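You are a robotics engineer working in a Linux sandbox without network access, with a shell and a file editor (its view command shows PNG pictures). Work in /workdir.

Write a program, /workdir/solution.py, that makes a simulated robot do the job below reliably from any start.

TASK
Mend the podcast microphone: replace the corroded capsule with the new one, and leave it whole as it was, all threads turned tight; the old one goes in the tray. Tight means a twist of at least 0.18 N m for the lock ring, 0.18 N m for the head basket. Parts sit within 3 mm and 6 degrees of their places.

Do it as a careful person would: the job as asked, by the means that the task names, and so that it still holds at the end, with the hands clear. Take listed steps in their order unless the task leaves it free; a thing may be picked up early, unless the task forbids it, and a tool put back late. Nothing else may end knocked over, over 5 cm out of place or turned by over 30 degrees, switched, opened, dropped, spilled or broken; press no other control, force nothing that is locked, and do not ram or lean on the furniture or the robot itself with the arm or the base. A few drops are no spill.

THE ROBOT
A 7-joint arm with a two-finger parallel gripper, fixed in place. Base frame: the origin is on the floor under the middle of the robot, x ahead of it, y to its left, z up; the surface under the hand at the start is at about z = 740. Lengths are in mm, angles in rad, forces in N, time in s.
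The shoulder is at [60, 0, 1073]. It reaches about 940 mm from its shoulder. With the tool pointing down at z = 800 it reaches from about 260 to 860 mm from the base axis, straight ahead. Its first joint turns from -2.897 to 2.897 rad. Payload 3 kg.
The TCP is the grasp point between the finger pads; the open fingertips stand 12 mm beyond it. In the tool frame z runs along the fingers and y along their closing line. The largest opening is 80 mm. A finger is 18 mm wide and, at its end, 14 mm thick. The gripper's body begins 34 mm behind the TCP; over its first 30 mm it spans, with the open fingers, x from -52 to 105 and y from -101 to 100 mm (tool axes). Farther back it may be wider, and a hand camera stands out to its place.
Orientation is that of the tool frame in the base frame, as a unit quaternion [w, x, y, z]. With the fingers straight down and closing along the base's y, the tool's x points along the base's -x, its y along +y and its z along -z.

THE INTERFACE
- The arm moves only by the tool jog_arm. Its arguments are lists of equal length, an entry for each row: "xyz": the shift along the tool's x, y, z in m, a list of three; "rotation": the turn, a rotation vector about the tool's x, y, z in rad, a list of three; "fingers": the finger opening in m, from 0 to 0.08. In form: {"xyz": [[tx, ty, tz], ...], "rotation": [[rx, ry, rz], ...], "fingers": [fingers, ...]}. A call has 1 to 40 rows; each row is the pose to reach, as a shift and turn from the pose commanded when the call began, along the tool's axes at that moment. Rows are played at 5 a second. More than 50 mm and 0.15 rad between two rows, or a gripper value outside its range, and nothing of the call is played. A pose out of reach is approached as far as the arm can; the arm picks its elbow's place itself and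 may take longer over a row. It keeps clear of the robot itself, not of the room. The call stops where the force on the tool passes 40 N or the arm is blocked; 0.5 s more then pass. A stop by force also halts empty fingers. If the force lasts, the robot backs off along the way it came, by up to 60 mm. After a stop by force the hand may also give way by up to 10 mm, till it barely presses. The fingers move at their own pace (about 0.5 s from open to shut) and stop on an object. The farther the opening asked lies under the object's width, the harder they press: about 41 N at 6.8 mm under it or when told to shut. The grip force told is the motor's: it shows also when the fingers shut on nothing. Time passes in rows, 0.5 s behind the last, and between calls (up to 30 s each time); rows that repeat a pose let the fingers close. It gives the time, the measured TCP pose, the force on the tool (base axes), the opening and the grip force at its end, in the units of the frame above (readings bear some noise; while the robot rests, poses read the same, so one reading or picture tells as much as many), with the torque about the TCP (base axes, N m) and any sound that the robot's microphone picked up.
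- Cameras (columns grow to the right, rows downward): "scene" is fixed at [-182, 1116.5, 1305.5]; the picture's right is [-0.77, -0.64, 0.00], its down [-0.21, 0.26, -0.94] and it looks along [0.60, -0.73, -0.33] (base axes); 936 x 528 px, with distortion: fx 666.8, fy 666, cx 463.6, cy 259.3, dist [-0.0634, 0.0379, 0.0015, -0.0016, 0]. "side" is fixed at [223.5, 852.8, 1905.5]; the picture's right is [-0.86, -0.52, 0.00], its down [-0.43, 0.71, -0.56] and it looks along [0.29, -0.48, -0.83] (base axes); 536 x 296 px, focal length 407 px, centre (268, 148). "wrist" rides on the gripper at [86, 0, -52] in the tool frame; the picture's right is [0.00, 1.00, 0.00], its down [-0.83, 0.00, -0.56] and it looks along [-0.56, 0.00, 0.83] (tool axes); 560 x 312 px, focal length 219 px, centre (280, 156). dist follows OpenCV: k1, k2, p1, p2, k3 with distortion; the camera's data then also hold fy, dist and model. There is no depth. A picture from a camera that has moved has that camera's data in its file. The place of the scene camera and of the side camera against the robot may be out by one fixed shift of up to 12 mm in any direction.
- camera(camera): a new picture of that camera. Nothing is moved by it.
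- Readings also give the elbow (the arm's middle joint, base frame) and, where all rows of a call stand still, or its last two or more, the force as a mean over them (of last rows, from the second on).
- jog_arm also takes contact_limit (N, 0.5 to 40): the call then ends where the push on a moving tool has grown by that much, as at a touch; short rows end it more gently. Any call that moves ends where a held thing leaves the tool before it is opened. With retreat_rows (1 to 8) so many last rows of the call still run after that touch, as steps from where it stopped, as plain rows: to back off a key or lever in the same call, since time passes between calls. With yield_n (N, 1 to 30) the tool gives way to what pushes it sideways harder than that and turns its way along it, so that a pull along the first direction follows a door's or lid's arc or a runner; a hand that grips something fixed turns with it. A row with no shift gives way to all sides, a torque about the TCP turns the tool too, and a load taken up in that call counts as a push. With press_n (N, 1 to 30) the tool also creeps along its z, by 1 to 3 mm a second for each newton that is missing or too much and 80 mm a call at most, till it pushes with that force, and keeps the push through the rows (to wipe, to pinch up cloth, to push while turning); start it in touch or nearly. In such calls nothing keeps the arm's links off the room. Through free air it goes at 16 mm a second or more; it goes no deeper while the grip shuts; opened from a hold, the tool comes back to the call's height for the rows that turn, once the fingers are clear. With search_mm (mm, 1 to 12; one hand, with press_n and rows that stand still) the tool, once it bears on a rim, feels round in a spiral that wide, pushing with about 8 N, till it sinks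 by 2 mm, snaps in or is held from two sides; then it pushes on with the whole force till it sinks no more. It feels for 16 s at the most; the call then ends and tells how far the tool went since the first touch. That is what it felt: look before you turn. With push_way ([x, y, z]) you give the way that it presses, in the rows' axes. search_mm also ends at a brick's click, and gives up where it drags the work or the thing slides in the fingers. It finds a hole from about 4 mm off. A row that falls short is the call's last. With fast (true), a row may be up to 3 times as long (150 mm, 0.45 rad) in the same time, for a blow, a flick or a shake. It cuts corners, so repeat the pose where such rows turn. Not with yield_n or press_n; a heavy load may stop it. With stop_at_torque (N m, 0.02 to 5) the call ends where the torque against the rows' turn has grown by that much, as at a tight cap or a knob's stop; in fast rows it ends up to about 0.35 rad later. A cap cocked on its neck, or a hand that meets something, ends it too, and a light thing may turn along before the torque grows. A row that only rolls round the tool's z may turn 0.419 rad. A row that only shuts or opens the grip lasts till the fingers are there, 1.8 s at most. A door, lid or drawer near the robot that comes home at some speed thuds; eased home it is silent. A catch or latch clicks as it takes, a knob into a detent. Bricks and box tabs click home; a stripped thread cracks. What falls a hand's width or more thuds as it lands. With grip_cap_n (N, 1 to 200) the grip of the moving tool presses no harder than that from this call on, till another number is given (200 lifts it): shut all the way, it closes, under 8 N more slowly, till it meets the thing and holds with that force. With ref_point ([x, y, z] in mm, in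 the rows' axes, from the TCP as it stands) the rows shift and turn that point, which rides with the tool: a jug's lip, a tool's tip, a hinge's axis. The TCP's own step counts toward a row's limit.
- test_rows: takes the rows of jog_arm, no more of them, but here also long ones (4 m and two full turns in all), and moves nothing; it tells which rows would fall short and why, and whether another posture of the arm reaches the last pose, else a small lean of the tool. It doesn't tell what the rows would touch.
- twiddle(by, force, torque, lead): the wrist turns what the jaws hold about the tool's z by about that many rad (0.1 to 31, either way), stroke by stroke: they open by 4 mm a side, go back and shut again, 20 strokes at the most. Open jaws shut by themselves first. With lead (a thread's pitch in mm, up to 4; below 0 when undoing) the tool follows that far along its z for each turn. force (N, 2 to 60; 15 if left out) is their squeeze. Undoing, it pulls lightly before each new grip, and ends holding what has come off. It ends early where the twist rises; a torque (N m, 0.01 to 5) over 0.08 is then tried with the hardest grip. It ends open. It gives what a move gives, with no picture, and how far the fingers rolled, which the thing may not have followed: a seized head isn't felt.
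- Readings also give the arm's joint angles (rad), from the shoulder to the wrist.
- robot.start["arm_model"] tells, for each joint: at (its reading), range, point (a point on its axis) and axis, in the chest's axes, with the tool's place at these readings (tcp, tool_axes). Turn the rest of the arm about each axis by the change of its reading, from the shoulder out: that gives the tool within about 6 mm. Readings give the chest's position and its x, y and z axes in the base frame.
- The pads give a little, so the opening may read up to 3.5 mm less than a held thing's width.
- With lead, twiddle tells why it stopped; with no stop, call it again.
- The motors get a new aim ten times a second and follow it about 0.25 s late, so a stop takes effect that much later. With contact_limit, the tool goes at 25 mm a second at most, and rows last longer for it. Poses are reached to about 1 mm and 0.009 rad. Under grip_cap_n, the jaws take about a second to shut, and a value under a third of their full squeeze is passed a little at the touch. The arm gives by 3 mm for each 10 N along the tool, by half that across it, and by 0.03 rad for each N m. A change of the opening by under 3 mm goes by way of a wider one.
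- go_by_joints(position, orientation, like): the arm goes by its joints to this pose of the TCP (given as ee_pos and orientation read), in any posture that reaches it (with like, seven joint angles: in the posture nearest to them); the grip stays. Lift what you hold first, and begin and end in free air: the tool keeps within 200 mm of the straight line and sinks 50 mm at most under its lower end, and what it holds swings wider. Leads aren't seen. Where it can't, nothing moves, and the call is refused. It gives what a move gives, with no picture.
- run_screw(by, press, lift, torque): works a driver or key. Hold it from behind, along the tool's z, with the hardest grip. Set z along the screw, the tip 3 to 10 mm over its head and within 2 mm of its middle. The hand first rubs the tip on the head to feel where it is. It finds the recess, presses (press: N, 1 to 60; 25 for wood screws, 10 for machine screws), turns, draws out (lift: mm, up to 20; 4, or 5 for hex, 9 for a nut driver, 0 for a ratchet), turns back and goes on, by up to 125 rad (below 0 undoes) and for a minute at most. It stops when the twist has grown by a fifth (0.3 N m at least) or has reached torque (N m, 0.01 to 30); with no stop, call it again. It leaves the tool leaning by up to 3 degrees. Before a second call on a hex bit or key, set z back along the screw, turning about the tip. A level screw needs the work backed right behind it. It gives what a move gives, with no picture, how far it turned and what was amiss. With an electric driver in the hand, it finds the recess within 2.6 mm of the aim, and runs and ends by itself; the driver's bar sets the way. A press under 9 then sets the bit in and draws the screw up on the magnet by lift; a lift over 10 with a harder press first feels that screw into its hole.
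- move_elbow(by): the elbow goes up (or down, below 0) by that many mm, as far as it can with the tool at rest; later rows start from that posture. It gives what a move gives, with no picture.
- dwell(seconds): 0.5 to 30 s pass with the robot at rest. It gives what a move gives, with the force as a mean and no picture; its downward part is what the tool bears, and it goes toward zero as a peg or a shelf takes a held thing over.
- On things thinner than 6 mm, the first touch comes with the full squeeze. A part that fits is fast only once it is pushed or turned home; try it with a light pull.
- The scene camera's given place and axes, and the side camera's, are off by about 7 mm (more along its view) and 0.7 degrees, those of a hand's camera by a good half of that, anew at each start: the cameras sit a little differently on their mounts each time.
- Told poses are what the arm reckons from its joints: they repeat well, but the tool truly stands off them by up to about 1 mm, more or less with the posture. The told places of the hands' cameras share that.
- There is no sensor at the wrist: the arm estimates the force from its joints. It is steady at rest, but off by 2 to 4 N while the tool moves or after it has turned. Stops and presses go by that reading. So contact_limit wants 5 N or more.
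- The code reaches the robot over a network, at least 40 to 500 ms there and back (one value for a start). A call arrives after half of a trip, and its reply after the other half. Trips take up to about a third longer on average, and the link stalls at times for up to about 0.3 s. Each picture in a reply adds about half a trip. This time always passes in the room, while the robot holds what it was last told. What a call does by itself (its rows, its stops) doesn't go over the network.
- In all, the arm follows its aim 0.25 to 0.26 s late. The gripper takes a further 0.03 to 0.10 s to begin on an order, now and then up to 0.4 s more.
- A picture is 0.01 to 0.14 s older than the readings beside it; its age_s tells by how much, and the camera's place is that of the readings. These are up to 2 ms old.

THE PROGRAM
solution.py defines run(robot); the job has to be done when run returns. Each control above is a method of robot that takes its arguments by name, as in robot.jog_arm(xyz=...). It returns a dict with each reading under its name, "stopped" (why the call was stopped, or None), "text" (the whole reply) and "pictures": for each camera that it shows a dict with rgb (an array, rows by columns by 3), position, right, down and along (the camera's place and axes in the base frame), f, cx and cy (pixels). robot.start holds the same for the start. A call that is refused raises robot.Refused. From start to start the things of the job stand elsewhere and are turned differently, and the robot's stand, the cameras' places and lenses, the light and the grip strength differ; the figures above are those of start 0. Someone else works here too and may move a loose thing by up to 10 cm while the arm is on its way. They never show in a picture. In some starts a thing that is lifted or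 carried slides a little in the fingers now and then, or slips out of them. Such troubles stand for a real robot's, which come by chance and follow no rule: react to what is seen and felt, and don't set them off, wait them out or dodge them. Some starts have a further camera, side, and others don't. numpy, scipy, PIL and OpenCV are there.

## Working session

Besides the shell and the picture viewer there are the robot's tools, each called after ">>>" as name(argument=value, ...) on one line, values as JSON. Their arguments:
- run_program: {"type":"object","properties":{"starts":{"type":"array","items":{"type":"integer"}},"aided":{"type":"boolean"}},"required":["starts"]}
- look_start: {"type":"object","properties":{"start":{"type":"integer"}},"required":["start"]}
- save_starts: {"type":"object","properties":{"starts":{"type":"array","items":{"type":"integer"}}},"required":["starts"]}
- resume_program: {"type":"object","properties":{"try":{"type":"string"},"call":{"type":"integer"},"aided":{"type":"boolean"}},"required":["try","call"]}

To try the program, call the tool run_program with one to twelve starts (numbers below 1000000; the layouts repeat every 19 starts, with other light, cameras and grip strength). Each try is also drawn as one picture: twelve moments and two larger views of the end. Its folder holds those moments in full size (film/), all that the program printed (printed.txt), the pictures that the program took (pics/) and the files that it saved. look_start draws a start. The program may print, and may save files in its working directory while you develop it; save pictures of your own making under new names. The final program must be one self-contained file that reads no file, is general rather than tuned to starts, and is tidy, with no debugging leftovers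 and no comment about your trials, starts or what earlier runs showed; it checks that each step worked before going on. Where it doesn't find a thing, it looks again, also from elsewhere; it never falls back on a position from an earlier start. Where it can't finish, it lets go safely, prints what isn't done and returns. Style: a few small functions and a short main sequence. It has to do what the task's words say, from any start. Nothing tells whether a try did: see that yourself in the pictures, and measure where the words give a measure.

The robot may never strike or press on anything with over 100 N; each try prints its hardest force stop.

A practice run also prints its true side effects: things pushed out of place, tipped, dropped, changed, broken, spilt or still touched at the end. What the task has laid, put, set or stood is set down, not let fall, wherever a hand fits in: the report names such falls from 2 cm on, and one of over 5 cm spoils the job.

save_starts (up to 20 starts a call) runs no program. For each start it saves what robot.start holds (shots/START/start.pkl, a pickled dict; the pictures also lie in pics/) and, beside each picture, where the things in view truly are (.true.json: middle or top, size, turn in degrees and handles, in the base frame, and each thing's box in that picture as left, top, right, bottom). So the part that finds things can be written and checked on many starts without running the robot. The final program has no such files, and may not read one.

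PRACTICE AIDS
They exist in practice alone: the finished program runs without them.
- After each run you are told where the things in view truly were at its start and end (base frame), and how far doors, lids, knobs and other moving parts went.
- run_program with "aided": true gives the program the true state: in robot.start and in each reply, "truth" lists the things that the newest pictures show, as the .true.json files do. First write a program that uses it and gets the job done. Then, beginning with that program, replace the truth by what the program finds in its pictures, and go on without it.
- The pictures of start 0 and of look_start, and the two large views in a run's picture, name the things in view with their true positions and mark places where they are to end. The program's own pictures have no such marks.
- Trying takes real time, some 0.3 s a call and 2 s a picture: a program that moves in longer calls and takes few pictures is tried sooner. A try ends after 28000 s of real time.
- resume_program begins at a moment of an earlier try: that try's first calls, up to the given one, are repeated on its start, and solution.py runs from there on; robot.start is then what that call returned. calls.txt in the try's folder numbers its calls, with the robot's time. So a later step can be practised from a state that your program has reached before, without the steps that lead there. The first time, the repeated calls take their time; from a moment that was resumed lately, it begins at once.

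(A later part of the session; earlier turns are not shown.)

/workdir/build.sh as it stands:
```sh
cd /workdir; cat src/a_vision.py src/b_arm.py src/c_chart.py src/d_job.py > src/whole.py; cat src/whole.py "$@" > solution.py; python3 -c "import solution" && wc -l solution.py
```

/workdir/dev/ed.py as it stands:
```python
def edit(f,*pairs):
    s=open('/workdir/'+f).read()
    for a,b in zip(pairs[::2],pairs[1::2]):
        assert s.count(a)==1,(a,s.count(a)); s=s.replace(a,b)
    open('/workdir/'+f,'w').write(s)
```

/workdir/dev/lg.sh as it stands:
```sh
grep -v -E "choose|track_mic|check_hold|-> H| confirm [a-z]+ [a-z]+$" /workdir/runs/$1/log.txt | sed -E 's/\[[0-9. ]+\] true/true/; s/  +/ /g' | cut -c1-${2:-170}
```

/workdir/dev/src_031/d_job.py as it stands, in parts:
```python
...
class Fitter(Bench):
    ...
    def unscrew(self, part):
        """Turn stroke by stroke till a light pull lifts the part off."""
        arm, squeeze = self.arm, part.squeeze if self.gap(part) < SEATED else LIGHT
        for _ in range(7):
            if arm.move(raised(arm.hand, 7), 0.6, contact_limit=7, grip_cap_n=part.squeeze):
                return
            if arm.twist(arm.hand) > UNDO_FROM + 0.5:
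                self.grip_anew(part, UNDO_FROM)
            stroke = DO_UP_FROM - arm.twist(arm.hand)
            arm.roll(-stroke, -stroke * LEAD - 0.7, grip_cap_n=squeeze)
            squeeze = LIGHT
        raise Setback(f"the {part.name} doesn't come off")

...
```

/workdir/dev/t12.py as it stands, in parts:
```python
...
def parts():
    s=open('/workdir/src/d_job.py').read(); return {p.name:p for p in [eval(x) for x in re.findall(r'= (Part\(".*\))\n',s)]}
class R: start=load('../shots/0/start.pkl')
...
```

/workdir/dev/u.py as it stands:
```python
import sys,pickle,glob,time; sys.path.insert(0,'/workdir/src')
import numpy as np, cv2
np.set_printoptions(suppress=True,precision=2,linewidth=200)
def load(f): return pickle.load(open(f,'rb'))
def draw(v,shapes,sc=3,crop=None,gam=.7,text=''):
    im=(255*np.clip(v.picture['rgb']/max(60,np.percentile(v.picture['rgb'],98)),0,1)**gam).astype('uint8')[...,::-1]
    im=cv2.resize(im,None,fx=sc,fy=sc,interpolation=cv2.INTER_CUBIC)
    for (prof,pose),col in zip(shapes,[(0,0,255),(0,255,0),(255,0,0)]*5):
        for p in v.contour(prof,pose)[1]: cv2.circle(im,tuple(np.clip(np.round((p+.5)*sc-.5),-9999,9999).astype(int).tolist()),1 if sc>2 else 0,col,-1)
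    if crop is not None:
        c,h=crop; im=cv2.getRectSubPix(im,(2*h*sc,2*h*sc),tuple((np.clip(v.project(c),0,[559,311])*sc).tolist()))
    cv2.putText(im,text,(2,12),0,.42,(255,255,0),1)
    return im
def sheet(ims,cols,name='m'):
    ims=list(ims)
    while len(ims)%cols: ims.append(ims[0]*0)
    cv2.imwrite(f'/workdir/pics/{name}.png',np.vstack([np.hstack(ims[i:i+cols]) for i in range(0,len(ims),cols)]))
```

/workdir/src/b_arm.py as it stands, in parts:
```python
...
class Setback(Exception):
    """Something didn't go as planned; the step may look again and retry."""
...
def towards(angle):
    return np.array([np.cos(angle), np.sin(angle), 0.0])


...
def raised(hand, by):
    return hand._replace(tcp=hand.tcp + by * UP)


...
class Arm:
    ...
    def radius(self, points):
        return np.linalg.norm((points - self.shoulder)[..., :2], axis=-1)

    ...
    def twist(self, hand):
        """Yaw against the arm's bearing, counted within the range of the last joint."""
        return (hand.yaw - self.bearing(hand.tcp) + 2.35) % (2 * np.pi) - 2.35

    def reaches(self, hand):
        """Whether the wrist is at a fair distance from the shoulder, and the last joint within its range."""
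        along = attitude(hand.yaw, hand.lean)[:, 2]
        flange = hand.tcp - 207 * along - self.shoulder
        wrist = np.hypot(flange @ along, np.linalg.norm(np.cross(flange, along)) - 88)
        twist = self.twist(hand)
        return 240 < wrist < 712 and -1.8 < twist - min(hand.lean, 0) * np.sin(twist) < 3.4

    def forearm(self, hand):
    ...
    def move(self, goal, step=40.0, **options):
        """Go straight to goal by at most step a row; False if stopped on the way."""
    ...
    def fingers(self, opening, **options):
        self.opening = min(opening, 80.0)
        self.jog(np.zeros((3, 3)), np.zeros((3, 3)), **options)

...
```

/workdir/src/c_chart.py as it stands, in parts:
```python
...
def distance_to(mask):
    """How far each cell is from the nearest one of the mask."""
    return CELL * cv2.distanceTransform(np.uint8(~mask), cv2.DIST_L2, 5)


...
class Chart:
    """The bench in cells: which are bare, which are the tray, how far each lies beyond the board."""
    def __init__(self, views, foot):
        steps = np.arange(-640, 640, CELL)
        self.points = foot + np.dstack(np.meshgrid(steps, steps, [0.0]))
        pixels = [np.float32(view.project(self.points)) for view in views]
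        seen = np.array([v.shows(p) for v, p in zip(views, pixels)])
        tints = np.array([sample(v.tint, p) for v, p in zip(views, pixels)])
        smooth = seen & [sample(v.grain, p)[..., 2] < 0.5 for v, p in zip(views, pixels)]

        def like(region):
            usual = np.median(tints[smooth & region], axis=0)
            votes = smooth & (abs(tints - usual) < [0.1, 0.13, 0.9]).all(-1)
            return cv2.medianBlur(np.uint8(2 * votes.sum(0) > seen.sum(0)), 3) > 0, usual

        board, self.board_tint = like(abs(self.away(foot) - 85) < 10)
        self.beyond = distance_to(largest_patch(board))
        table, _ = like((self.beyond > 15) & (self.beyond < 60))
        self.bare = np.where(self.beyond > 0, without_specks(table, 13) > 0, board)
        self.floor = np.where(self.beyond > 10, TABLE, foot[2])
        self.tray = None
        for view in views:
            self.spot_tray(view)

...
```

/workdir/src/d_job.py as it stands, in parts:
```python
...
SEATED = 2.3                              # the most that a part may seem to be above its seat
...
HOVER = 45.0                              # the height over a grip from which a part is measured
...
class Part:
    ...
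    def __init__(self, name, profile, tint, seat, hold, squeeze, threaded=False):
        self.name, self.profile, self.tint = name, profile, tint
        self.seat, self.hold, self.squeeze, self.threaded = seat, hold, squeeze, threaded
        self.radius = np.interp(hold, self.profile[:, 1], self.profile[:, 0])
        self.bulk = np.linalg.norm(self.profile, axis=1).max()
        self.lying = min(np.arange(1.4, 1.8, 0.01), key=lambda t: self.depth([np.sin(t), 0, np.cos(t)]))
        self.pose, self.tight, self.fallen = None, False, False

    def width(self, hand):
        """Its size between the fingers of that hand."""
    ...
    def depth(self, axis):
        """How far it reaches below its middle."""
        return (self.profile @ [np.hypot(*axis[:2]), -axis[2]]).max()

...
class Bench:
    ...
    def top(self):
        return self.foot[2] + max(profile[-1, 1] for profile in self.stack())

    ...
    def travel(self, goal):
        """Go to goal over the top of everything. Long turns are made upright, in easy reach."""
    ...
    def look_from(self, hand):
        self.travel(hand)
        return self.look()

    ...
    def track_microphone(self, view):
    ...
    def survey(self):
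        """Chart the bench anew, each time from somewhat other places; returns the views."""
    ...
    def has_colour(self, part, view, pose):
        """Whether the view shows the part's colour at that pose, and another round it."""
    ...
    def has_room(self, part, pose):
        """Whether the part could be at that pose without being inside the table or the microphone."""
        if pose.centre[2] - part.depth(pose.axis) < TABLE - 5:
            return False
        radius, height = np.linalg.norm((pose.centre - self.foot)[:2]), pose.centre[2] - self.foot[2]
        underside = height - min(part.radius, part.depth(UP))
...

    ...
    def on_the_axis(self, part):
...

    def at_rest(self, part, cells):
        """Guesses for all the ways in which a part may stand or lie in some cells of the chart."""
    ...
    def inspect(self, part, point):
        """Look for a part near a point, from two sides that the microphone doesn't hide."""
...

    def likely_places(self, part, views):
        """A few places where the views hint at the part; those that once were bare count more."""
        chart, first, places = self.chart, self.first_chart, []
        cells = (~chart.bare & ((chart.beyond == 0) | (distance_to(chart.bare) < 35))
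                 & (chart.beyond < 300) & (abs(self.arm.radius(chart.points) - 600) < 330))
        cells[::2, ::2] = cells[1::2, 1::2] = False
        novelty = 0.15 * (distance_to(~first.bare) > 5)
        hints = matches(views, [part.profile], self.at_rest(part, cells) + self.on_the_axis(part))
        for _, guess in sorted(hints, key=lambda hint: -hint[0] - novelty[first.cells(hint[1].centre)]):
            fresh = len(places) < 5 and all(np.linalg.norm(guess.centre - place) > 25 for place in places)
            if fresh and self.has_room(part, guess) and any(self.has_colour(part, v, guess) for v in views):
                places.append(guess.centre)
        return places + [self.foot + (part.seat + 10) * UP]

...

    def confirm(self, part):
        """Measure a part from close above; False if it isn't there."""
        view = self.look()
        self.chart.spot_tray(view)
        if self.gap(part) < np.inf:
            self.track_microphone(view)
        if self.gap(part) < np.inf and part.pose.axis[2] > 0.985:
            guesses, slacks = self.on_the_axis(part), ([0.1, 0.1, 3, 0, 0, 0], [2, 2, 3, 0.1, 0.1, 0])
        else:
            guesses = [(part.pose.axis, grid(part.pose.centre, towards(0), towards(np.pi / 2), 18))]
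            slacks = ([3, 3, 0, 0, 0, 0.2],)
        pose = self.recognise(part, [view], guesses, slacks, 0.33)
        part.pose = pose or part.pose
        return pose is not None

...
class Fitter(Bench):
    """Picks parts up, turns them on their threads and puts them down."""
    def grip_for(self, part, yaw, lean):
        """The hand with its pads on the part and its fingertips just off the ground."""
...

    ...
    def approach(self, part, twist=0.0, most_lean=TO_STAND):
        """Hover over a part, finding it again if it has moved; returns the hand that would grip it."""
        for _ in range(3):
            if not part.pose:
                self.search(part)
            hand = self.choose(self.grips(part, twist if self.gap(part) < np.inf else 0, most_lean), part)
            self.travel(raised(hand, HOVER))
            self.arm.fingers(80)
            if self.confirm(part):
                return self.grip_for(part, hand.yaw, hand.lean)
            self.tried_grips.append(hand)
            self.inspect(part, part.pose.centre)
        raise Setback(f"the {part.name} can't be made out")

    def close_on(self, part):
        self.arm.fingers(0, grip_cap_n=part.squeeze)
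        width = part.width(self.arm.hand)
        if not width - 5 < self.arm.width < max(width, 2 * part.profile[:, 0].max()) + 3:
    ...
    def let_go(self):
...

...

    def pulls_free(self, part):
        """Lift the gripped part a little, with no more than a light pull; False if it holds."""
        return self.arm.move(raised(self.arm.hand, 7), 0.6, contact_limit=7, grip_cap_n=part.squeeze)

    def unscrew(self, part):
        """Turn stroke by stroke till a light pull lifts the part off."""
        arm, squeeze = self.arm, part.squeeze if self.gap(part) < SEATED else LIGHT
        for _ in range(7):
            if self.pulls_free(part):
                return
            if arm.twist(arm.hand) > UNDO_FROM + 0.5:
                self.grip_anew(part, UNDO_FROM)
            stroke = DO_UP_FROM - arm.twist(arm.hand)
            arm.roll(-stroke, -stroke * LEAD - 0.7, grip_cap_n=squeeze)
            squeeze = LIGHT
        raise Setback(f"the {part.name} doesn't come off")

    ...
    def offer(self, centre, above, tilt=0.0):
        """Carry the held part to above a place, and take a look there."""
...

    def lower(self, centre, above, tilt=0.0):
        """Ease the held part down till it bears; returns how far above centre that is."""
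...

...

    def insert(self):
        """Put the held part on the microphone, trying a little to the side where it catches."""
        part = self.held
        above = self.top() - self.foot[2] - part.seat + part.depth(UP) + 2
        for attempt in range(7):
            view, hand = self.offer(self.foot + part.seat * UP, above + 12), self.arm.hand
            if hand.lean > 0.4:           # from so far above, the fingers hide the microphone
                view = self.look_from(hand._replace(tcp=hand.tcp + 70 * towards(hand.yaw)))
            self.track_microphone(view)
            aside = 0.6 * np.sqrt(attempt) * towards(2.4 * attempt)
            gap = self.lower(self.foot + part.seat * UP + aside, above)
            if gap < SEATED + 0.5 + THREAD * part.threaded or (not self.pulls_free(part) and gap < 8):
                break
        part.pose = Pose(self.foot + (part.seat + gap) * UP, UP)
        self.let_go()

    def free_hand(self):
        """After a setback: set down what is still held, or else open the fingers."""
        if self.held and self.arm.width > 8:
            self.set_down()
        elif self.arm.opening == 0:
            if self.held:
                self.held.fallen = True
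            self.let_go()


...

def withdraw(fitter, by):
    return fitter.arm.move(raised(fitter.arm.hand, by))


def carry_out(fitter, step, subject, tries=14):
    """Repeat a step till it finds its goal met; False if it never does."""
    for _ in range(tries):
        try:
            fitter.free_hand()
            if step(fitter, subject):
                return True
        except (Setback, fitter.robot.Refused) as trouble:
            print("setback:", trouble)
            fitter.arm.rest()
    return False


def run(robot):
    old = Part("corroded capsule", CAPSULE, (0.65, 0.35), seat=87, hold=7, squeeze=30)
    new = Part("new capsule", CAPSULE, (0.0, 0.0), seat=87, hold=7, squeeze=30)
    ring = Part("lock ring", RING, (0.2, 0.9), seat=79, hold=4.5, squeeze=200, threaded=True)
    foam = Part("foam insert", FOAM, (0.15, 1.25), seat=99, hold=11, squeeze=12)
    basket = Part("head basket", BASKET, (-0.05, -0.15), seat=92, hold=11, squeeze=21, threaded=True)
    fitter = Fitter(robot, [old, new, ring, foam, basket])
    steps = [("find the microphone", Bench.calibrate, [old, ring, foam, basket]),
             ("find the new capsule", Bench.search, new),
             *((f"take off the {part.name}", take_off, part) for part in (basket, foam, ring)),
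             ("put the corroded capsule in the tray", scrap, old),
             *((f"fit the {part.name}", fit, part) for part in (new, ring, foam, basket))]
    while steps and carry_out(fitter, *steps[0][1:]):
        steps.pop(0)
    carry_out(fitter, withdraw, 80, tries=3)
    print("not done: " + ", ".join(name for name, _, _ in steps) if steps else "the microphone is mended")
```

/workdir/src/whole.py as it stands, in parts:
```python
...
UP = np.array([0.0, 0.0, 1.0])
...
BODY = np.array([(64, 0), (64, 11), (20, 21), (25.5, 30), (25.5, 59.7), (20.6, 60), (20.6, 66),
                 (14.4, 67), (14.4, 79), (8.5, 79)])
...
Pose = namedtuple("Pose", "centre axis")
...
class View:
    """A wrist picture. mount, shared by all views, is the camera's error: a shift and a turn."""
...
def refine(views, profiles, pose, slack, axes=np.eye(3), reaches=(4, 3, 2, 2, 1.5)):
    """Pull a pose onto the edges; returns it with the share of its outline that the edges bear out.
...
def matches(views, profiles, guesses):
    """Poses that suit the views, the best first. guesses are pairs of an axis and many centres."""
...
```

```bash
cd /workdir; sed -E 's/  +/ /g' runs/036_start35/log.txt | grep -v -E "choose|-> H" | cut -c1-230 | head -26; echo; sh dev/lg.sh 036_start36 330 | grep -A16 -m1 "approach new"
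```

```text
 0.0 calibrate .
 0.0 find_microphone .
 mic [614.65 417.71 754.57] 0.56 ([615.0, 417.0, 793.0], 0) [ 4.37 1.17 -0.73 -0.03 0.44 0.1 ]
 25.8 search new capsule
 25.8 survey
 51.0 inspect new capsule [ 614.7 -129.8 753.1]
 REC inspect p18 new capsule None sup None [0.22 0.24 0.24 0.23 0.26 0.25 0.27 0.27 0.22 0.23 0.25 0.26 0.21 0.22 0.24 0.26 0.24 0.26 0.24 0.23 0.26 0.25 0.22 0.21] true ([340.0, 727.0, 753.0], 97)
 76.5 inspect new capsule [214.7 265.2 753.1]
 83.8 move 17 H([ 198.1 138.5 1032.5] tw-0.69 l0.00) F [-0.3, -1.0, -0.4] Tz 0.1 w 80.0 0.0 ['out of reach, approached as far as the arm can: row 12 (row 12: the arm would meet the rob'] ELBOW [75.0, -316.1, 1155.1] [1.47, -1.525,
 84.6 move 6 H([ 197.8 138.5 1032.5] tw-0.69 l0.00) F [-0.4, -1.2, -0.8] Tz 0.12 w 80.0 0.2 ['out of reach, approached as far as the arm can: row 1 (row 1: the arm would meet the robot'] ELBOW [75.0, -316.1, 1155.1] [1.468, -1.527
 85.5 move 6 H([ 197.8 138.5 1032.5] tw-0.69 l0.00) F [-0.3, -1.2, -0.8] Tz 0.11 w 80.0 0.0 ['out of reach, approached as far as the arm can: row 1 (row 1: the arm would meet the robot'] ELBOW [75.0, -316.1, 1155.1] [1.468, -1.527
setback: the hand couldn't get where it was sent
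 97.6 search new capsule
 97.6 survey
 119.3 inspect new capsule [ 907.2 -162.3 753.1]
 REC inspect p28 new capsule None sup None [0.15 0.16 0.19 0.2 0.11 0.11 0.18 0.19 0.1 0.1 0.12 0.13 0.11 0.11 0.15 0.16 0.13 0.13 0.1 0.11 0.12 0.12 0.14 0.14] true ([340.0, 727.0, 753.0], 97)
 REC inspect p28 new capsule None sup None [0.17 0.16 0.17 0.18 0.2 0.18 0.16 0.17 0.2 0.2 0.15 0.16 0.24 0.25 0.21 0.25 0.17 0.18 0.14 0.15 0.18 0.18 0.18 0.18] true ([340.0, 727.0, 753.0], 97)
 143.4 inspect new capsule [532.2 -52.3 753.1]
 REC inspect p30 new capsule None sup None [0.27 0.3 0.22 0.24 0.27 0.26 0.25 0.25 0.2 0.22 0.25 0.25 0.2 0.2 0.26 0.26 0.24 0.24 0.19 0.21 0.19 0.2 0.18 0.19] true ([340.0, 727.0, 753.0], 97)
 160.8 inspect new capsule [574.7 -84.8 753.1]
 REC inspect p32 new capsule None sup None [0.25 0.27 0.21 0.23 0.22 0.23 0.21 0.21 0.22 0.22 0.22 0.23 0.22 0.23 0.27 0.27 0.24 0.25 0.21 0.22 0.2 0.22 0.23 0.24] true ([340.0, 727.0, 753.0], 97)
 171.8 inspect new capsule [412.2 617.7 767.7]
 REC inspect p34 new capsule None sup None [0.36 0.36 0.32 0.33 0.35 0.36 0.3 0.31 0.32 0.35 0.3 0.32 0.26 0.29 0.2 0.23 0.25 0.25 0.24 0.23 0.24 0.27 0.29 0.3 ] true ([340.0, 727.0, 753.0], 97)
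 REC inspect p34 new capsule None sup None [0.29 0.35 0.26 0.3 0.28 0.3 0.33 0.35 0.31 0.31 0.24 0.29 0.29 0.32 0.33 0.32 0.32 0.34 0.32 0.33 0.33 0.35 0.26 0.28] true ([340.0, 727.0, 753.0], 97)
 181.9 inspect new capsule [544.7 -29.8 753.1]
 REC inspect p36 new capsule None sup None [0.24 0.26 0.21 0.18 0.2 0.21 0.19 0.21 0.19 0.19 0.2 0.23 0.12 0.16 0.13 0.13 0.19 0.22 0.21 0.21 0.16 0.16 0.19 0.21] true ([340.0, 727.0, 753.0], 97)

 499.6 approach new capsule 0.00 1.25
 515.5 move 10 H([724.3 464.5 872.4] tw3.26 l0.49) F [-2.3, -0.3, -0.6] Tz 0.04 w 79.8 0.1 ['out of reach, approached as far as the arm can: row 7 (row 7: joint 3, 7 at its end (1 is '] ELBOW [276.0, 207.2, 1204.1] [-2.299, -0.911, 2.855, 1.398, 0.579, 0.414, -3.637]
 516.3 move 4 H([725.2 478.1 872.3] tw3.26 l0.52) F [-1.8, -0.8, 1.3] Tz 0.04 w 79.8 0.1 ['out of reach, approached as far as the arm can: row 1 (row 1: joint 3, 7 at its end (1 is '] ELBOW [276.1, 211.1, 1195.9] [-2.293, -0.937, 2.862, 1.363, 0.583, 0.391, -3.636]
 517.0 move 4 H([726.5 489.6 873. ] tw3.26 l0.53) F [-1.4, -1.2, 0.5] Tz 0.04 w 79.8 0.1 ['out of reach, approached as far as the arm can: row 1 (row 1: joint 3, 7 at its end (1 is '] ELBOW [277.2, 214.1, 1190.0] [-2.292, -0.958, 2.869, 1.326, 0.586, 0.387, -3.634]
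setback: the hand couldn't get where it was sent
 530.9 approach new capsule 0.00 1.25
 542.1 move 7 H([695.8 535. 871.9] tw3.29 l0.49) F [-1.9, -1.5, 0.2] Tz 0.1 w 79.8 0.0 ['out of reach, approached as far as the arm can: row 5 (row 5: joint 3, 7 at its end (1 is '] ELBOW [267.0, 227.8, 1181.9] [-2.231, -0.983, 2.854, 1.265, 0.579, 0.475, -3.643]
 542.9 move 4 H([703.2 543.2 872.8] tw3.28 l0.53) F [-3.2, -1.2, 1.6] Tz 0.08 w 79.8 0.3 ['out of reach, approached as far as the arm can: row 1 (row 1: joint 3, 7 at its end (1 is '] ELBOW [270.2, 230.2, 1172.0] [-2.236, -1.016, 2.857, 1.22, 0.588, 0.447, -3.637]
 543.6 move 3 H([707.1 547.7 872.7] tw3.28 l0.55) F [-2.3, -0.7, 1.0] Tz 0.04 w 79.8 0.0 ['out of reach, approached as far as the arm can: row 1 (row 1: joint 3, 7 at its end (1 is '] ELBOW [272.1, 230.1, 1166.9] [-2.241, -1.033, 2.862, 1.192, 0.592, 0.436, -3.639]
setback: the hand couldn't get where it was sent
 557.9 approach new capsule 0.00 1.25
 569.0 move 7 H([691.6 539.1 872.1] tw3.29 l0.49) F [-2.4, -1.2, 0.6] Tz 0.0 w 79.8 0.2 ['out of reach, approached as far as the arm can: row 5 (row 5: joint 3, 7 at its end (1 is '] ELBOW [264.8, 229.0, 1183.1] [-2.225, -0.979, 2.857, 1.271, 0.578, 0.469, -3.641]
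 569.8 move 3 H([699.7 547. 872.6] tw3.27 l0.53) F [-3.2, -0.3, 1.7] Tz -0.17 w 79.8 0.1 ['out of reach, approached as far as the arm can: row 1 (row 1: joint 3, 7 at its end (1 is '] ELBOW [268.0, 231.0, 1172.9] [-2.229, -1.014, 2.859, 1.223, 0.585, 0.442, -3.632]
 570.6 move 3 H([704.4 552.1 872.8] tw3.27 l0.55) F [-1.7, -1.4, 0.4] Tz -0.09 w 79.8 0.1 ['out of reach, approached as far as the arm can: row 1 (row 1: joint 3, 7 at its end (1 is '] ELBOW [271.1, 232.0, 1166.0] [-2.238, -1.035, 2.866, 1.192, 0.59, 0.429, -3.634]
setback: the hand couldn't get where it was sent
 584.9 approach new capsule 0.00 1.25
 596.0 move 7 H([691.7 540.5 871.6] tw3.29 l0.49) F [-4.0, 0.9, 1.6] Tz -0.11 w 79.8 0.1 ['out of reach, approached as far as the arm can: row 5 (row 5: joint 3, 7 at its end (1 is '] ELBOW [266.1, 228.9, 1182.1] [-2.225, -0.984, 2.855, 1.26, 0.576, 0.482, -3.641]
```

```bash
cd /workdir; sh dev/lg.sh 036_start28 170 | grep -A75 -m1 "approach new" | grep -v -E "let_go|take_hold|fingers 3" | tail -52
```

```text
 -> 0.17 ([530.0, 409.0, 841.0], 1)
 646.6 approach new capsule 0.00 1.25
 mic [530.7 407.97 751.63] 0.63 ([530.0, 410.0, 793.0], 0) 
 REC confirm p73 new capsule P([530.7 408. 838.4] [0. 0. 1.]) sup 0.76 true ([530.0, 409.0, 841.0], 0)
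 650.0 approach lock ring 3.30 1.25
 REC confirm p74 lock ring P([707.2 447. 755.9] [-0.01 0.01 -1. ]) sup 0.60 true ([705.0, 446.0, 760.0], 180)
 656.1 pick lock ring H([706. 445.8 766.1] tw0.09 l-0.60)
 in hand P([ 5.7 0. 11.8] [0.58 0. 0.82])
 666.3 set_down
 666.3 offer [490.5 548.2 770.6] 25 1.57
 in hand P([ 6.5 -0. 9.6] [0.58 0. 0.82])
 682.6 lower [490.5 548.2 770.6] 6 1.57
 688.5 move 12 H([479.3 549.1 771.8] tw2.09 l0.96) F [-0.4, -1.3, -0.2] Tz 0.15 w 36.3 38.7 row 7: the force on the tool changed by 
 -> 0.92 ([489.0, 546.0, 772.0], 90)
 691.6 approach lock ring 3.30 1.25
 REC confirm p76 lock ring P([493.1 546.8 770.6] [ 0.97 -0.22 -0. ]) sup 0.45 true ([489.0, 547.0, 772.0], 90)
 698.6 pick lock ring H([498.7 545.8 773.4] tw2.31 l-0.40)
 in hand P([-3.5 -0. 4.6] [ 0.92 0. -0.39])
 708.9 insert
 708.9 offer [530.7 408. 830.6] 45.81
 in hand P([-3.5 -0. 4.6] [ 0.92 0. -0.39])
 mic [528.93 410.07 751.63] 0.59 ([530.0, 410.0, 793.0], 0) 
 728.6 lower [528.9 410.1 830.6] 33.81
 732.4 move 16 H([540.2 397.7 873.9] tw-1.48 l1.17) F [0.2, 0.1, 3.4] Tz 0.03 w 36.3 39.1 row 14: the force on the tool changed b 
 738.6 move 35 H([531.3 407. 852.7] tw-1.50 l1.17) F [1.6, -1.7, 1.5] Tz 0.02 w 36.3 38.6 row 17: the force on the tool changed b 
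 -> 16.99 ([529.0, 410.0, 844.0], 10)
 741.7 offer [528.9 410.1 830.6] 45.81
 in hand P([-3.5 -0. 4.6] [ 0.92 0. -0.39])
 mic [529.16 410.43 751.63] 0.61 ([530.0, 410.0, 793.0], 0) 
 747.3 lower [528.7 410.8 830.6] 33.81
 757.0 move 35 H([531.9 408. 852.7] tw-1.49 l1.16) F [1.3, -1.9, 1.6] Tz -0.03 w 36.3 39.4 row 17: the force on the tool changed b 
 -> 16.99 ([530.0, 411.0, 844.0], 10)
 760.2 offer [529.2 410.4 830.6] 45.81
 in hand P([-3.5 -0. 4.6] [ 0.92 0. -0.39])
 mic [528.98 410.39 751.63] 0.61 ([530.0, 410.0, 793.0], 0) 
 765.7 lower [529. 409.5 830.6] 33.81
 775.3 move 35 H([531.5 407.5 852.6] tw-1.49 l1.18) F [1.8, 0.2, 0.0] Tz 0.25 w 36.3 39.0 row 16: the force on the tool changed b 
 -> 16.89 ([529.0, 411.0, 844.0], 10)
 778.5 offer [529. 410.4 830.6] 45.81
 in hand P([-3.5 -0. 4.6] [ 0.92 0. -0.39])
 mic [528.98 410.24 751.63] 0.60 ([530.0, 410.0, 793.0], 0) 
 784.0 lower [529.6 411.1 830.6] 33.81
 792.1 move 36 H([532.2 408.1 865.1] tw-1.49 l1.17) F [-0.6, -0.9, 1.9] Tz 0.09 w 36.3 38.8 row 7: the force on the tool changed by 
 -> 29.39 ([530.0, 412.0, 856.0], 10)
 795.2 offer [529. 410.2 830.6] 45.81
 in hand P([-3.5 -0. 4.6] [ 0.92 0. -0.39])
 mic [533.22 407.89 751.63] 0.56 ([530.0, 410.0, 793.0], 0) 
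 813.3 lower [532. 407.7 830.6] 33.81
 816.2 move 16 H([510.7 434.5 874.9] tw1.45 l1.17) F [0.0, 0.1, 0.2] Tz 0.02 w 36.3 39.3 row 11: the force on the tool changed b 
 817.7 move 8 H([518.3 425.9 874.4] tw1.47 l1.17) F [-1.4, -0.3, 2.6] Tz 0.02 w 36.3 38.7 row 5: the force on the tool changed by 
 821.1 move 34 H([529.7 410.6 865.3] tw1.50 l1.17) F [-0.2, 2.2, 1.9] Tz -0.02 w 36.3 38.7 row 5: the force on the tool changed by 
 -> 29.59 ([532.0, 406.0, 852.0], 17)
```

```bash
cd /workdir/dev; grep -h -m1 "  mic " ../runs/02[2349]_*/log.txt ../runs/03[0236]_*/log.txt | sed -E 's/  +/ /g' | awk '{gsub(/[\[\]]/," "); print $4, $5}' | sort | tr '\n' ';'; echo; grep -m1 "  mic " ../runs/036_start28/log.txt; grep -A2 -m1 "approach new" ../runs/036_start36/log.txt ../runs/032_start55/log.txt; python3 t16.py 036_start35 17 "new capsule"
```

```text
751.63 0.59;753.8 0.61;753.89 0.61;753.92 0.62;753.93 0.61;754. 0.64;754. 0.65;754.12 0.63;754.13 0.64;754.15 0.62;754.18 0.61;754.2 0.62;754.24 0.62;754.26 0.62;754.27 0.63;754.28 0.65;754.29 0.62;754.3 0.62;754.31 0.60;754.32 0.62;754.33 0.62;754.36 0.63;754.37 0.62;754.37 0.65;754.38 0.62;754.39 0.58;754.39 0.63;754.39 0.65;754.43 0.62;754.44 0.62;754.44 0.62;754.49 0.65;754.53 0.62;754.54 0.58;754.54 0.62;754.54 0.65;754.55 0.60;754.57 0.56;754.57 0.61;754.58 0.61;754.61 0.62;754.62 0.61;754.62 0.62;754.65 0.58;754.66 0.63;754.67 0.63;754.68 0.63;754.69 0.59;754.7 0.64;754.74 0.61;754.75 0.61;754.82 0.64;754.83 0.61;754.91 0.61;754.93 0.56;754.97 0.58;755. 0.56;755. 0.62;755.05 0.61;755.14 0.62;755.28 0.61;755.37 0.56;
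       mic [530.91 411.31 751.63] 0.59 ([530.0, 410.0, 793.0], 0) [ 1.26 -5.25  0.09 -0.34  0.29 -0.1 ]
../runs/036_start36/log.txt: 499.6 approach new capsule 0.00 1.25
../runs/036_start36/log.txt- 499.6 choose . new capsule
../runs/036_start36/log.txt-       -> H([733.3 574.6 781.8] tw3.30 l0.75) 
--
../runs/032_start55/log.txt: 340.3 approach new capsule 0.00 1.25
../runs/032_start55/log.txt- 340.3 choose . new capsule
../runs/032_start55/log.txt-       -> H([733.9 574.9 781.8] tw3.30 l0.70) 
0.26 [339.65 730.21 753.11] [-0.58  0.8  -0.13] [0, 0, 1, 1, 1, 1, 0, 0]
     [[-0.11 -0.22 -1.33]]
     [[-0.09 -0.2  -1.17]]
     [[-0.12 -0.22 -1.31]]
     [[-0.1  -0.21 -1.33]]
0.24 [769.65 220.21 776.57] [0. 0. 1.] [0, 0, 0, 0, 0, 0, 0, 0]
0.24 [409.65 615.21 772.57] [0. 0. 1.] [1, 0, 1, 1, 1, 1, 0, 0]
0.24 [184.65 770.21 753.11] [-0.94 -0.31 -0.13] [0, 0, 1, 1, 1, 0, 0, 0]
0.23 [867.15 202.71 771.69] [-0.94 -0.31 -0.13] [0, 0, 0, 0, 0, 0, 0, 0]
0.22 [617.15 472.71 780.72] [-0.31 -0.94 -0.13] [1, 1, 1, 1, 1, 1, 1, 0]
0.22 [832.15 157.71 771.69] [-0.58  0.8  -0.13] [0, 0, 0, 0, 0, 0, 0, 0]
0.21 [259.65 685.21 753.11] [-0.58 -0.8  -0.13] [0, 0, 1, 1, 1, 1, 0, 0]
0.21 [809.65 255.21 771.69] [-0.58 -0.8  -0.13] [0, 0, 0, 0, 0, 0, 0, 0]
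0.20 [234.65 720.21 753.11] [-0.58 -0.8  -0.13] [0, 0, 1, 1, 1, 1, 0, 0]
```

View /workdir/pics/m.png

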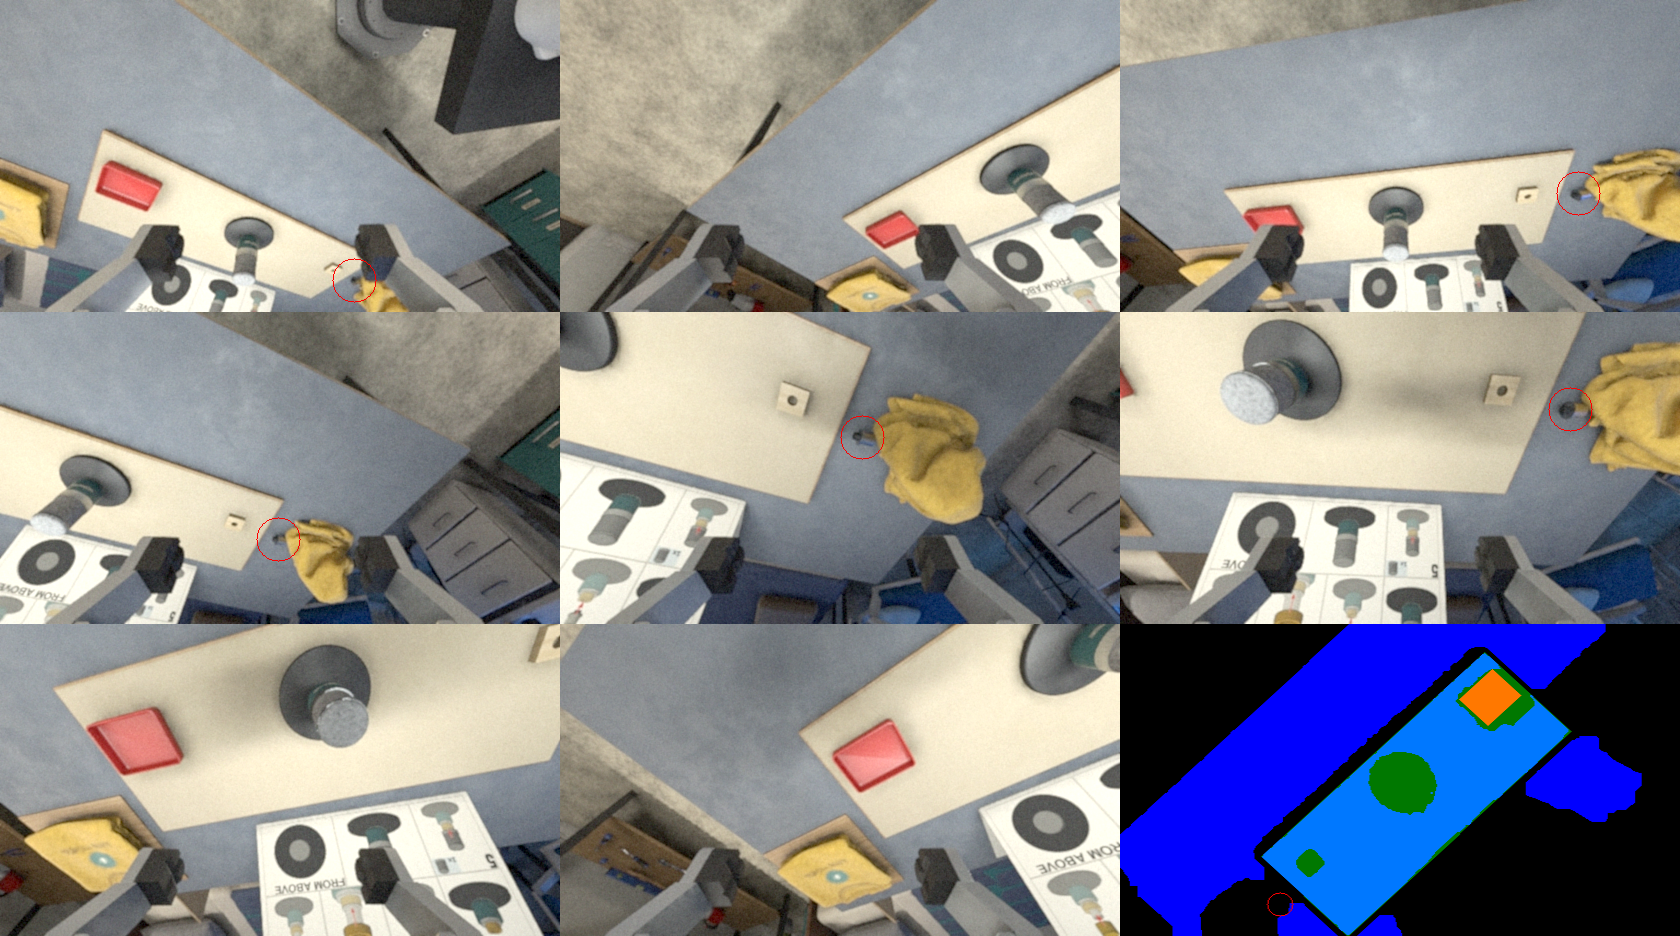

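```bash
cd /workdir/dev; cat > t22.py <<'E'
from t12 import *
P=parts(); prof=[BODY]+[p.profile+[0,p.seat] for n,p in P.items() if n!='new capsule']
for d in sys.argv[1:]:
    rs=[load(f) for f in sorted(glob.glob(f'../runs/{d}/p*_calibrate.pkl'))[:7]]; t=np.r_[rs[-1]['T']['podcast microphone']['centre'][:2],754]
    m=np.zeros(6); vs=[View(x['pictures']['wrist'],m) for x in rs]; S=[20]*3+[0]*3+[5]*3+[.01]*3
    f0=rs[0]['foot']; print(d,f0-t)
    for dz in (0,-8,8):
        m*=0; p,s=refine(vs,prof,Pose(f0+dz*UP,UP),S,reaches=(20,16,12,8,5,3,2,2,1.5)); print('  ',dz,p.centre-t,'%.3f'%s,m*[1,1,1,57,57,57])
        if dz==0:
            if d==sys.argv[1]: sheet([draw(v,[(prof,p)],sc=2,crop=(t+70*UP,100)) for v in vs],4)
            p,s=refine(vs,prof,p,S,reaches=(8,5,5,3,3,2,2,1.5)); print('   again',p.centre-t,'%.3f'%s,m*[1,1,1,57,57,57])
E
python3 t22.py 036_start28 036_start35
```

```text
036_start28 [ 4.92  3.08 -3.11]
   0 [ 0.91  1.31 -2.37] 0.589 [ 1.26 -5.25  0.09 -0.34  0.29 -0.1 ]
   again [ 0.91  1.31 -2.4 ] 0.590 [ 1.16 -5.43  0.07 -0.39  0.33 -0.14]
   -8 [ 0.9   1.31 -2.34] 0.587 [ 1.27 -5.24  0.07 -0.34  0.29 -0.11]
   8 [ 0.91  1.31 -2.35] 0.588 [ 1.25 -5.24  0.08 -0.34  0.3  -0.11]
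036_start35 [ 7.29 -3.11 -5.43]
   0 [-0.35  0.71  0.57] 0.563 [ 4.37  1.17 -0.73 -0.03  0.44  0.1 ]
   again [-0.35  0.71  0.64] 0.562 [ 4.28  1.29 -0.76 -0.01  0.46  0.08]
   -8 [-0.34  0.71  0.55] 0.564 [ 4.37  1.16 -0.71 -0.03  0.44  0.1 ]
   8 [-0.34  0.71  0.56] 0.563 [ 4.36  1.2  -0.7  -0.02  0.44  0.1 ]
```

View /workdir/pics/m.png

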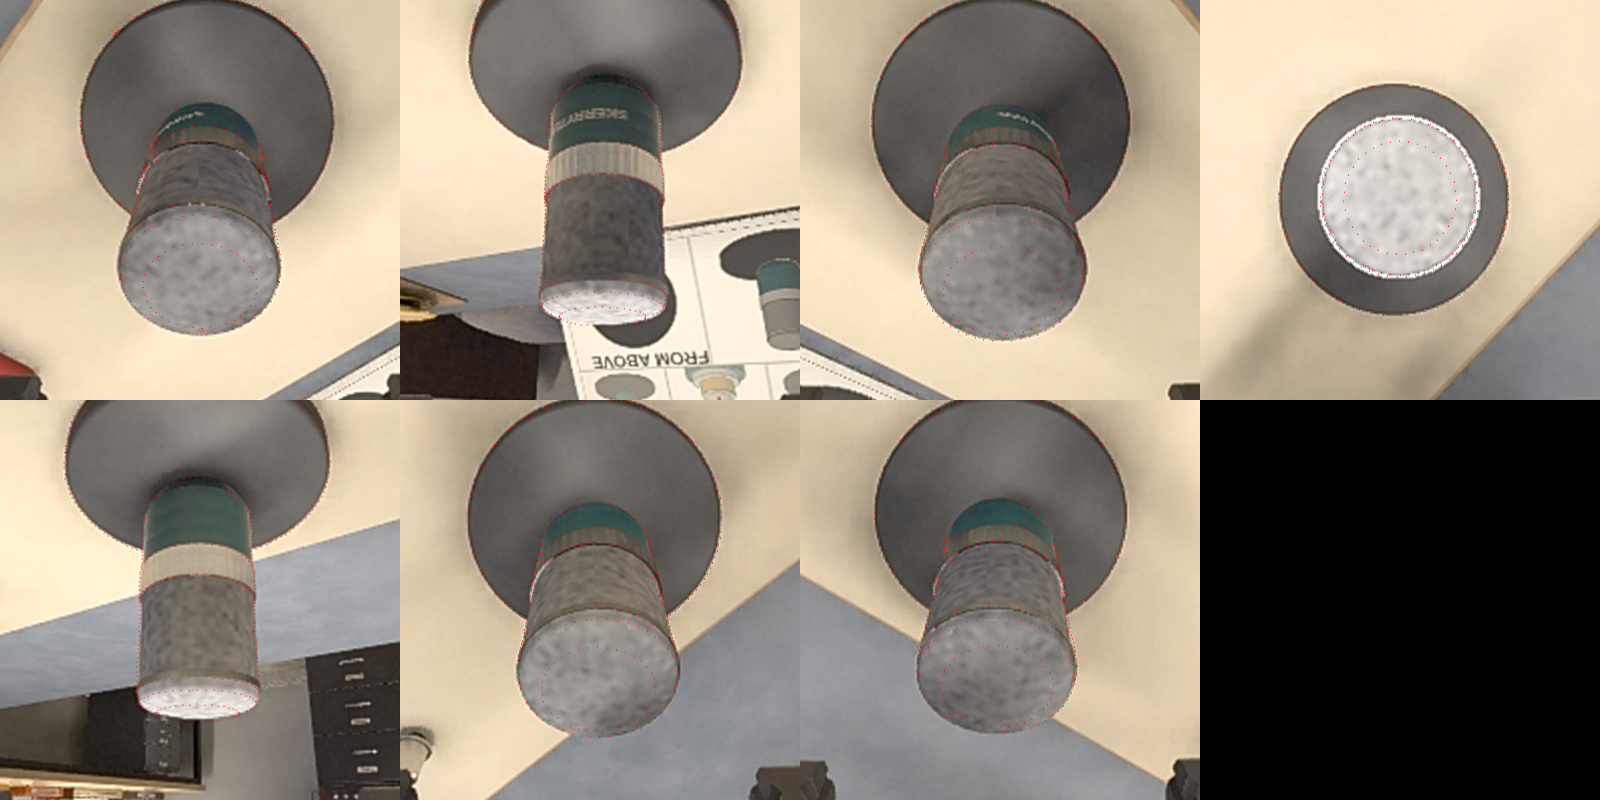

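```bash
cd /workdir/dev && python3 - <<'E'
from ed import edit
s=open('../src/d_job.py').read()
a=s.index('    def likely_places(self'); b=s.index('    def confirm(self')
s=s[:a]+'''    def promise(self, part, point):
        """A place promises more if it once was bare or is near the board, less if it was searched in vain."""
        first, cell = self.first_chart, self.first_chart.cells(point)
        in_vain = sum(np.linalg.norm(point - place) < 25 for place in part.not_at)
        return (0.15 if first.clearance[cell] > 8 else -first.beyond[cell] / 1500) - 0.05 * in_vain

    def likely_places(self, part, views):
        """A few places where the views hint at the part, and last the top of the microphone."""
        chart, places = self.chart, []
        cells = (~chart.bare & ((chart.beyond < 60) | (distance_to(chart.bare) < 35))
                 & (chart.beyond < 300) & (abs(self.arm.radius(chart.points) - 600) < 330))
        cells[::2, ::2] = cells[1::2, 1::2] = False
        hints = matches(views, [part.profile], self.at_rest(part, cells) + self.on_the_axis(part))
        for _, guess in sorted(hints, key=lambda hint: -hint[0] - self.promise(part, hint[1].centre)):
            fresh = len(places) < 5 and all(np.linalg.norm(guess.centre - place) > 25 for place in places)
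            if fresh and self.has_room(part, guess) and any(self.has_colour(part, v, guess) for v in views):
                places.append(guess.centre)
        return places + [self.foot + (part.seat + 10) * UP]

    def search(self, part):
        """Look for a part all over the bench, then closely at the likeliest places."""
        for place in self.likely_places(part, self.survey()):
            part.not_at.append(place)
            self.inspect(part, place)
            if part.pose:
                part.not_at.pop()
                return True
        raise Setback(f"the {part.name} is nowhere to be seen")

'''+s[b:]
a=s.index('    def insert(self'); b=s.index('    def free_hand(self')
s=s[:a]+'''    def insert(self):
        """Put the held part on the microphone, trying a little to the side where it catches.

        It is let go once it is seated, or so far over what is there that it settles by itself.
        """
        part = self.held
        above = self.top() - self.foot[2] - part.seat + part.depth(UP) + 2
        for _ in range(9):
            view, hand = self.offer(self.foot + part.seat * UP, above + 12), self.arm.hand
            if hand.lean > 0.4:           # from so far above, the fingers hide the microphone
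                view = self.look_from(hand._replace(tcp=hand.tcp + 70 * towards(hand.yaw)))
            self.track_microphone(view)
            aside = 0.6 * np.sqrt(part.insertions % 9) * towards(2.4 * part.insertions)
            part.insertions += 1
            gap = self.lower(self.foot + part.seat * UP + aside, above)
            if gap < np.clip(above - 14, SEATED + 0.5, 17.5):
                break
        part.pose = Pose(self.foot + (part.seat + gap) * UP, UP)
        self.let_go()

'''+s[b:]
open('../src/d_job.py','w').write(s)
edit('src/d_job.py',
'''    def pulls_free(self, part):
        """Lift the gripped part a little, with no more than a light pull; False if it holds."""
        return self.arm.move(raised(self.arm.hand, 7), 0.6, contact_limit=7, grip_cap_n=part.squeeze)

''','',
'''            if self.pulls_free(part):
''','''            if arm.move(raised(arm.hand, 7), 0.6, contact_limit=7, grip_cap_n=part.squeeze):
''',
'''        self.pose, self.tight, self.fallen = None, False, False
''','''        self.pose, self.tight, self.fallen = None, False, False
        self.not_at, self.insertions = [], 0
''',
'''            self.travel(raised(hand, HOVER))
            self.arm.fingers(80)
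            if self.confirm(part):
                return self.grip_for(part, hand.yaw, hand.lean)
            self.tried_grips.append(hand)
''','''            self.tried_grips.append(hand)
            self.travel(raised(hand, HOVER))
            self.arm.fingers(80)
            if self.confirm(part):
                self.tried_grips.pop()
                return self.grip_for(part, hand.yaw, hand.lean)
''',
'''def withdraw(fitter, by):
''','''def lock_in(fitter, capsule, ring):
    """Goal: the capsule is still in place under the ring. If it isn't, both go on anew."""
    fitter.approach(capsule)
    if fitter.gap(capsule) < SEATED and ring.tight:
        return True
    ring.tight = False
    if not all(carry_out(fitter, *step) for step in ((take_off, ring), (fit, capsule), (fit, ring))):
        raise Setback(f"the {capsule.name} isn't locked in")


def withdraw(fitter, by):
''',
'def carry_out(fitter, step, subject, tries=14):','def carry_out(fitter, step, *subjects, tries=14):',
'if step(fitter, subject):','if step(fitter, *subjects):',
'''             *((f"fit the {part.name}", fit, part) for part in (new, ring, foam, basket))]
''','''             *((f"fit the {part.name}", fit, part) for part in (new, ring)),
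             ("check that the new capsule is locked in", lock_in, new, ring),
             *((f"fit the {part.name}", fit, part) for part in (foam, basket))]
''')
edit('src/c_chart.py',
'''        self.floor = np''','''        self.clearance = distance_to(~self.bare)
        self.floor = np''')
edit('src/b_arm.py',
'''        twist = self.twist(hand)
        return 240 < wrist < 712 and -1.8 < twist - min(hand.lean, 0) * np.sin(twist) < 3.4
''','''        twist = self.twist(hand) - min(hand.lean, 0) * np.sin(self.twist(hand))
        return 240 < wrist < 712 and -1.8 < twist < 3.4 - 0.25 * max(hand.lean, 0)
''')
E
cd /workdir; sh build.sh dev/hooks.py; cd dev; cat > t23.py <<'E'
from t12 import *
# is the capsule seen under the fitted ring?
orf=refine; Q=[]; whole.refine=lambda *a:(Q.append(orf(*a)),Q[-1])[1]
for d in sorted(sum((glob.glob(f'../runs/{a}_*') for a in sys.argv[1:]),[])):
    L=open(f'{d}/log.txt').read(); m=re.search(r'lock ring is tight[\s\S]*?REC confirm p(\d+)',L)
    if not m: continue
    r=load(f'{d}/p{int(m[1]):03d}_confirm.pkl'); P=parts(); b=Fitter(R,list(P.values())); b.mount=r['mount']; b.foot=r['foot']
    for n,p in r['poses'].items(): P[n].pose=p and Pose(*p)
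    sv=[load(f) for f in sorted(glob.glob(f'{d}/p*_survey.pkl'))[:8]]; b.chart=Chart([View(x['pictures']['wrist'],b.mount) for x in sv],sv[0]['foot'])
    b.look=lambda:View(r['pictures']['wrist'],b.mount); del Q[:]; c=P['new capsule']; ok=b.confirm(c)
    print(d[8:],ok,'%.1f'%b.gap(c),np.array([q[1] for q in Q[-2:]]),r['T']['new capsule']['centre'][2],end=' | ')
E
python3 t23.py 032 033 036; echo; printf '%s\n' 022_start8 022_start16 032_start46 032_start54 036_start27 036_start35 030_start1 033_start23 032_start50| xargs -P 2 -n 1 python3 t13.py | sort
```

```text
1130 solution.py
032_start40 True -0.4 [0.36 0.43] 841.0 | 032_start44 True 0.1 [0.43 0.48] 841.0 | 032_start46 True 0.0 [0.35 0.42] 841.0 | 032_start47 True 0.3 [0.39 0.44] 841.0 | 032_start48 True -0.0 [0.37 0.45] 841.0 | 032_start49 True 0.6 [0.3 0.4] 841.0 | 032_start50 True -0.1 [0.42 0.45] 841.0 | 032_start51 True -0.3 [0.31 0.41] 841.0 | 032_start52 True 0.0 [0.35 0.41] 841.0 | 032_start53 True -0.0 [0.45 0.47] 841.0 | 032_start54 True -0.6 [0.39 0.46] 841.0 | 032_start55 True -1.1 [0.36 0.47] 841.0 | 033_start19 True 0.6 [0.37 0.45] 841.0 | 033_start22 True 0.6 [0.42 0.46] 841.0 | 033_start25 True -0.1 [0.38 0.45] 841.0 | 033_start26 True 0.5 [0.36 0.48] 841.0 | 033_start29 True 0.3 [0.41 0.48] 841.0 | 033_start32 True 1.4 [0.41 0.43] 841.0 | 036_start20 True -0.8 [0.35 0.4 ] 841.0 | 036_start23 True 2.1 [0.35 0.41] 841.0 | 036_start27 True 0.6 [0.37 0.47] 841.0 | 036_start28 False -0.2 [0.18 0.2 ] 767.0 | 036_start31 True -0.2 [0.3  0.41] 841.0 | 036_start37 True 0.7 [0.37 0.48] 841.0 | 
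022_start16 new capsule [2, 123, 377, 447, 372, 425] 14s
022_start8 new capsule [2, 130, 362, 767, 420, 420] 14s
030_start1 head basket [3, 299, 28, 42, 370, 302] 24s
030_start1 new capsule [287, 4, 328, 388, 378, 290] 16s
030_start1 new capsule [3, 617, 605, 192, 211, 267] 12s
032_start46 head basket [0, 421, 57, 304, 330, 301] 23s
032_start46 new capsule [9, 363, 130, 439, 411, 420] 16s
032_start50 corroded capsule [11, 139, 209, 211, 119, 154] 18s
032_start50 corroded capsule [139, 211, 210, 104, 129, 154] 18s
032_start50 foam insert [1, 239, 178, 240, 218] 31s
032_start50 new capsule [2, 140, 492, 165, 573, 164] 16s
032_start54 new capsule [124, 210, 5, 87, 132, 426] 17s
033_start23 foam insert [1, 207, 185, 150, 372, 193] 23s
033_start23 head basket [10, 49, 25, 278, 35, 418] 19s
033_start23 head basket [7, 55, 21, 40, 840, 418] 24s
033_start23 new capsule [2, 133, 613, 152, 536, 211] 14s
033_start23 new capsule [204, 568, 5, 572, 592, 233] 18s
036_start27 lock ring [8, 132, 87, 635, 112, 103] 16s
036_start27 new capsule [2, 294, 125, 711, 350, 235] 16s
036_start27 new capsule [9, 363, 130, 424, 821, 420] 15s
036_start35 corroded capsule [2, 230, 270, 173, 220, 228] 20s
036_start35 foam insert [0, 223, 177, 230, 184, 220] 21s
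036_start35 head basket [1, 54, 39, 671, 65, 132] 24s
036_start35 lock ring [1, 156, 124, 78, 114, 130] 15s
036_start35 new capsule [1053, 131, 210, 634, 1, 425] 15s
036_start35 new capsule [133, 3, 377, 643, 777, 425] 16s
```

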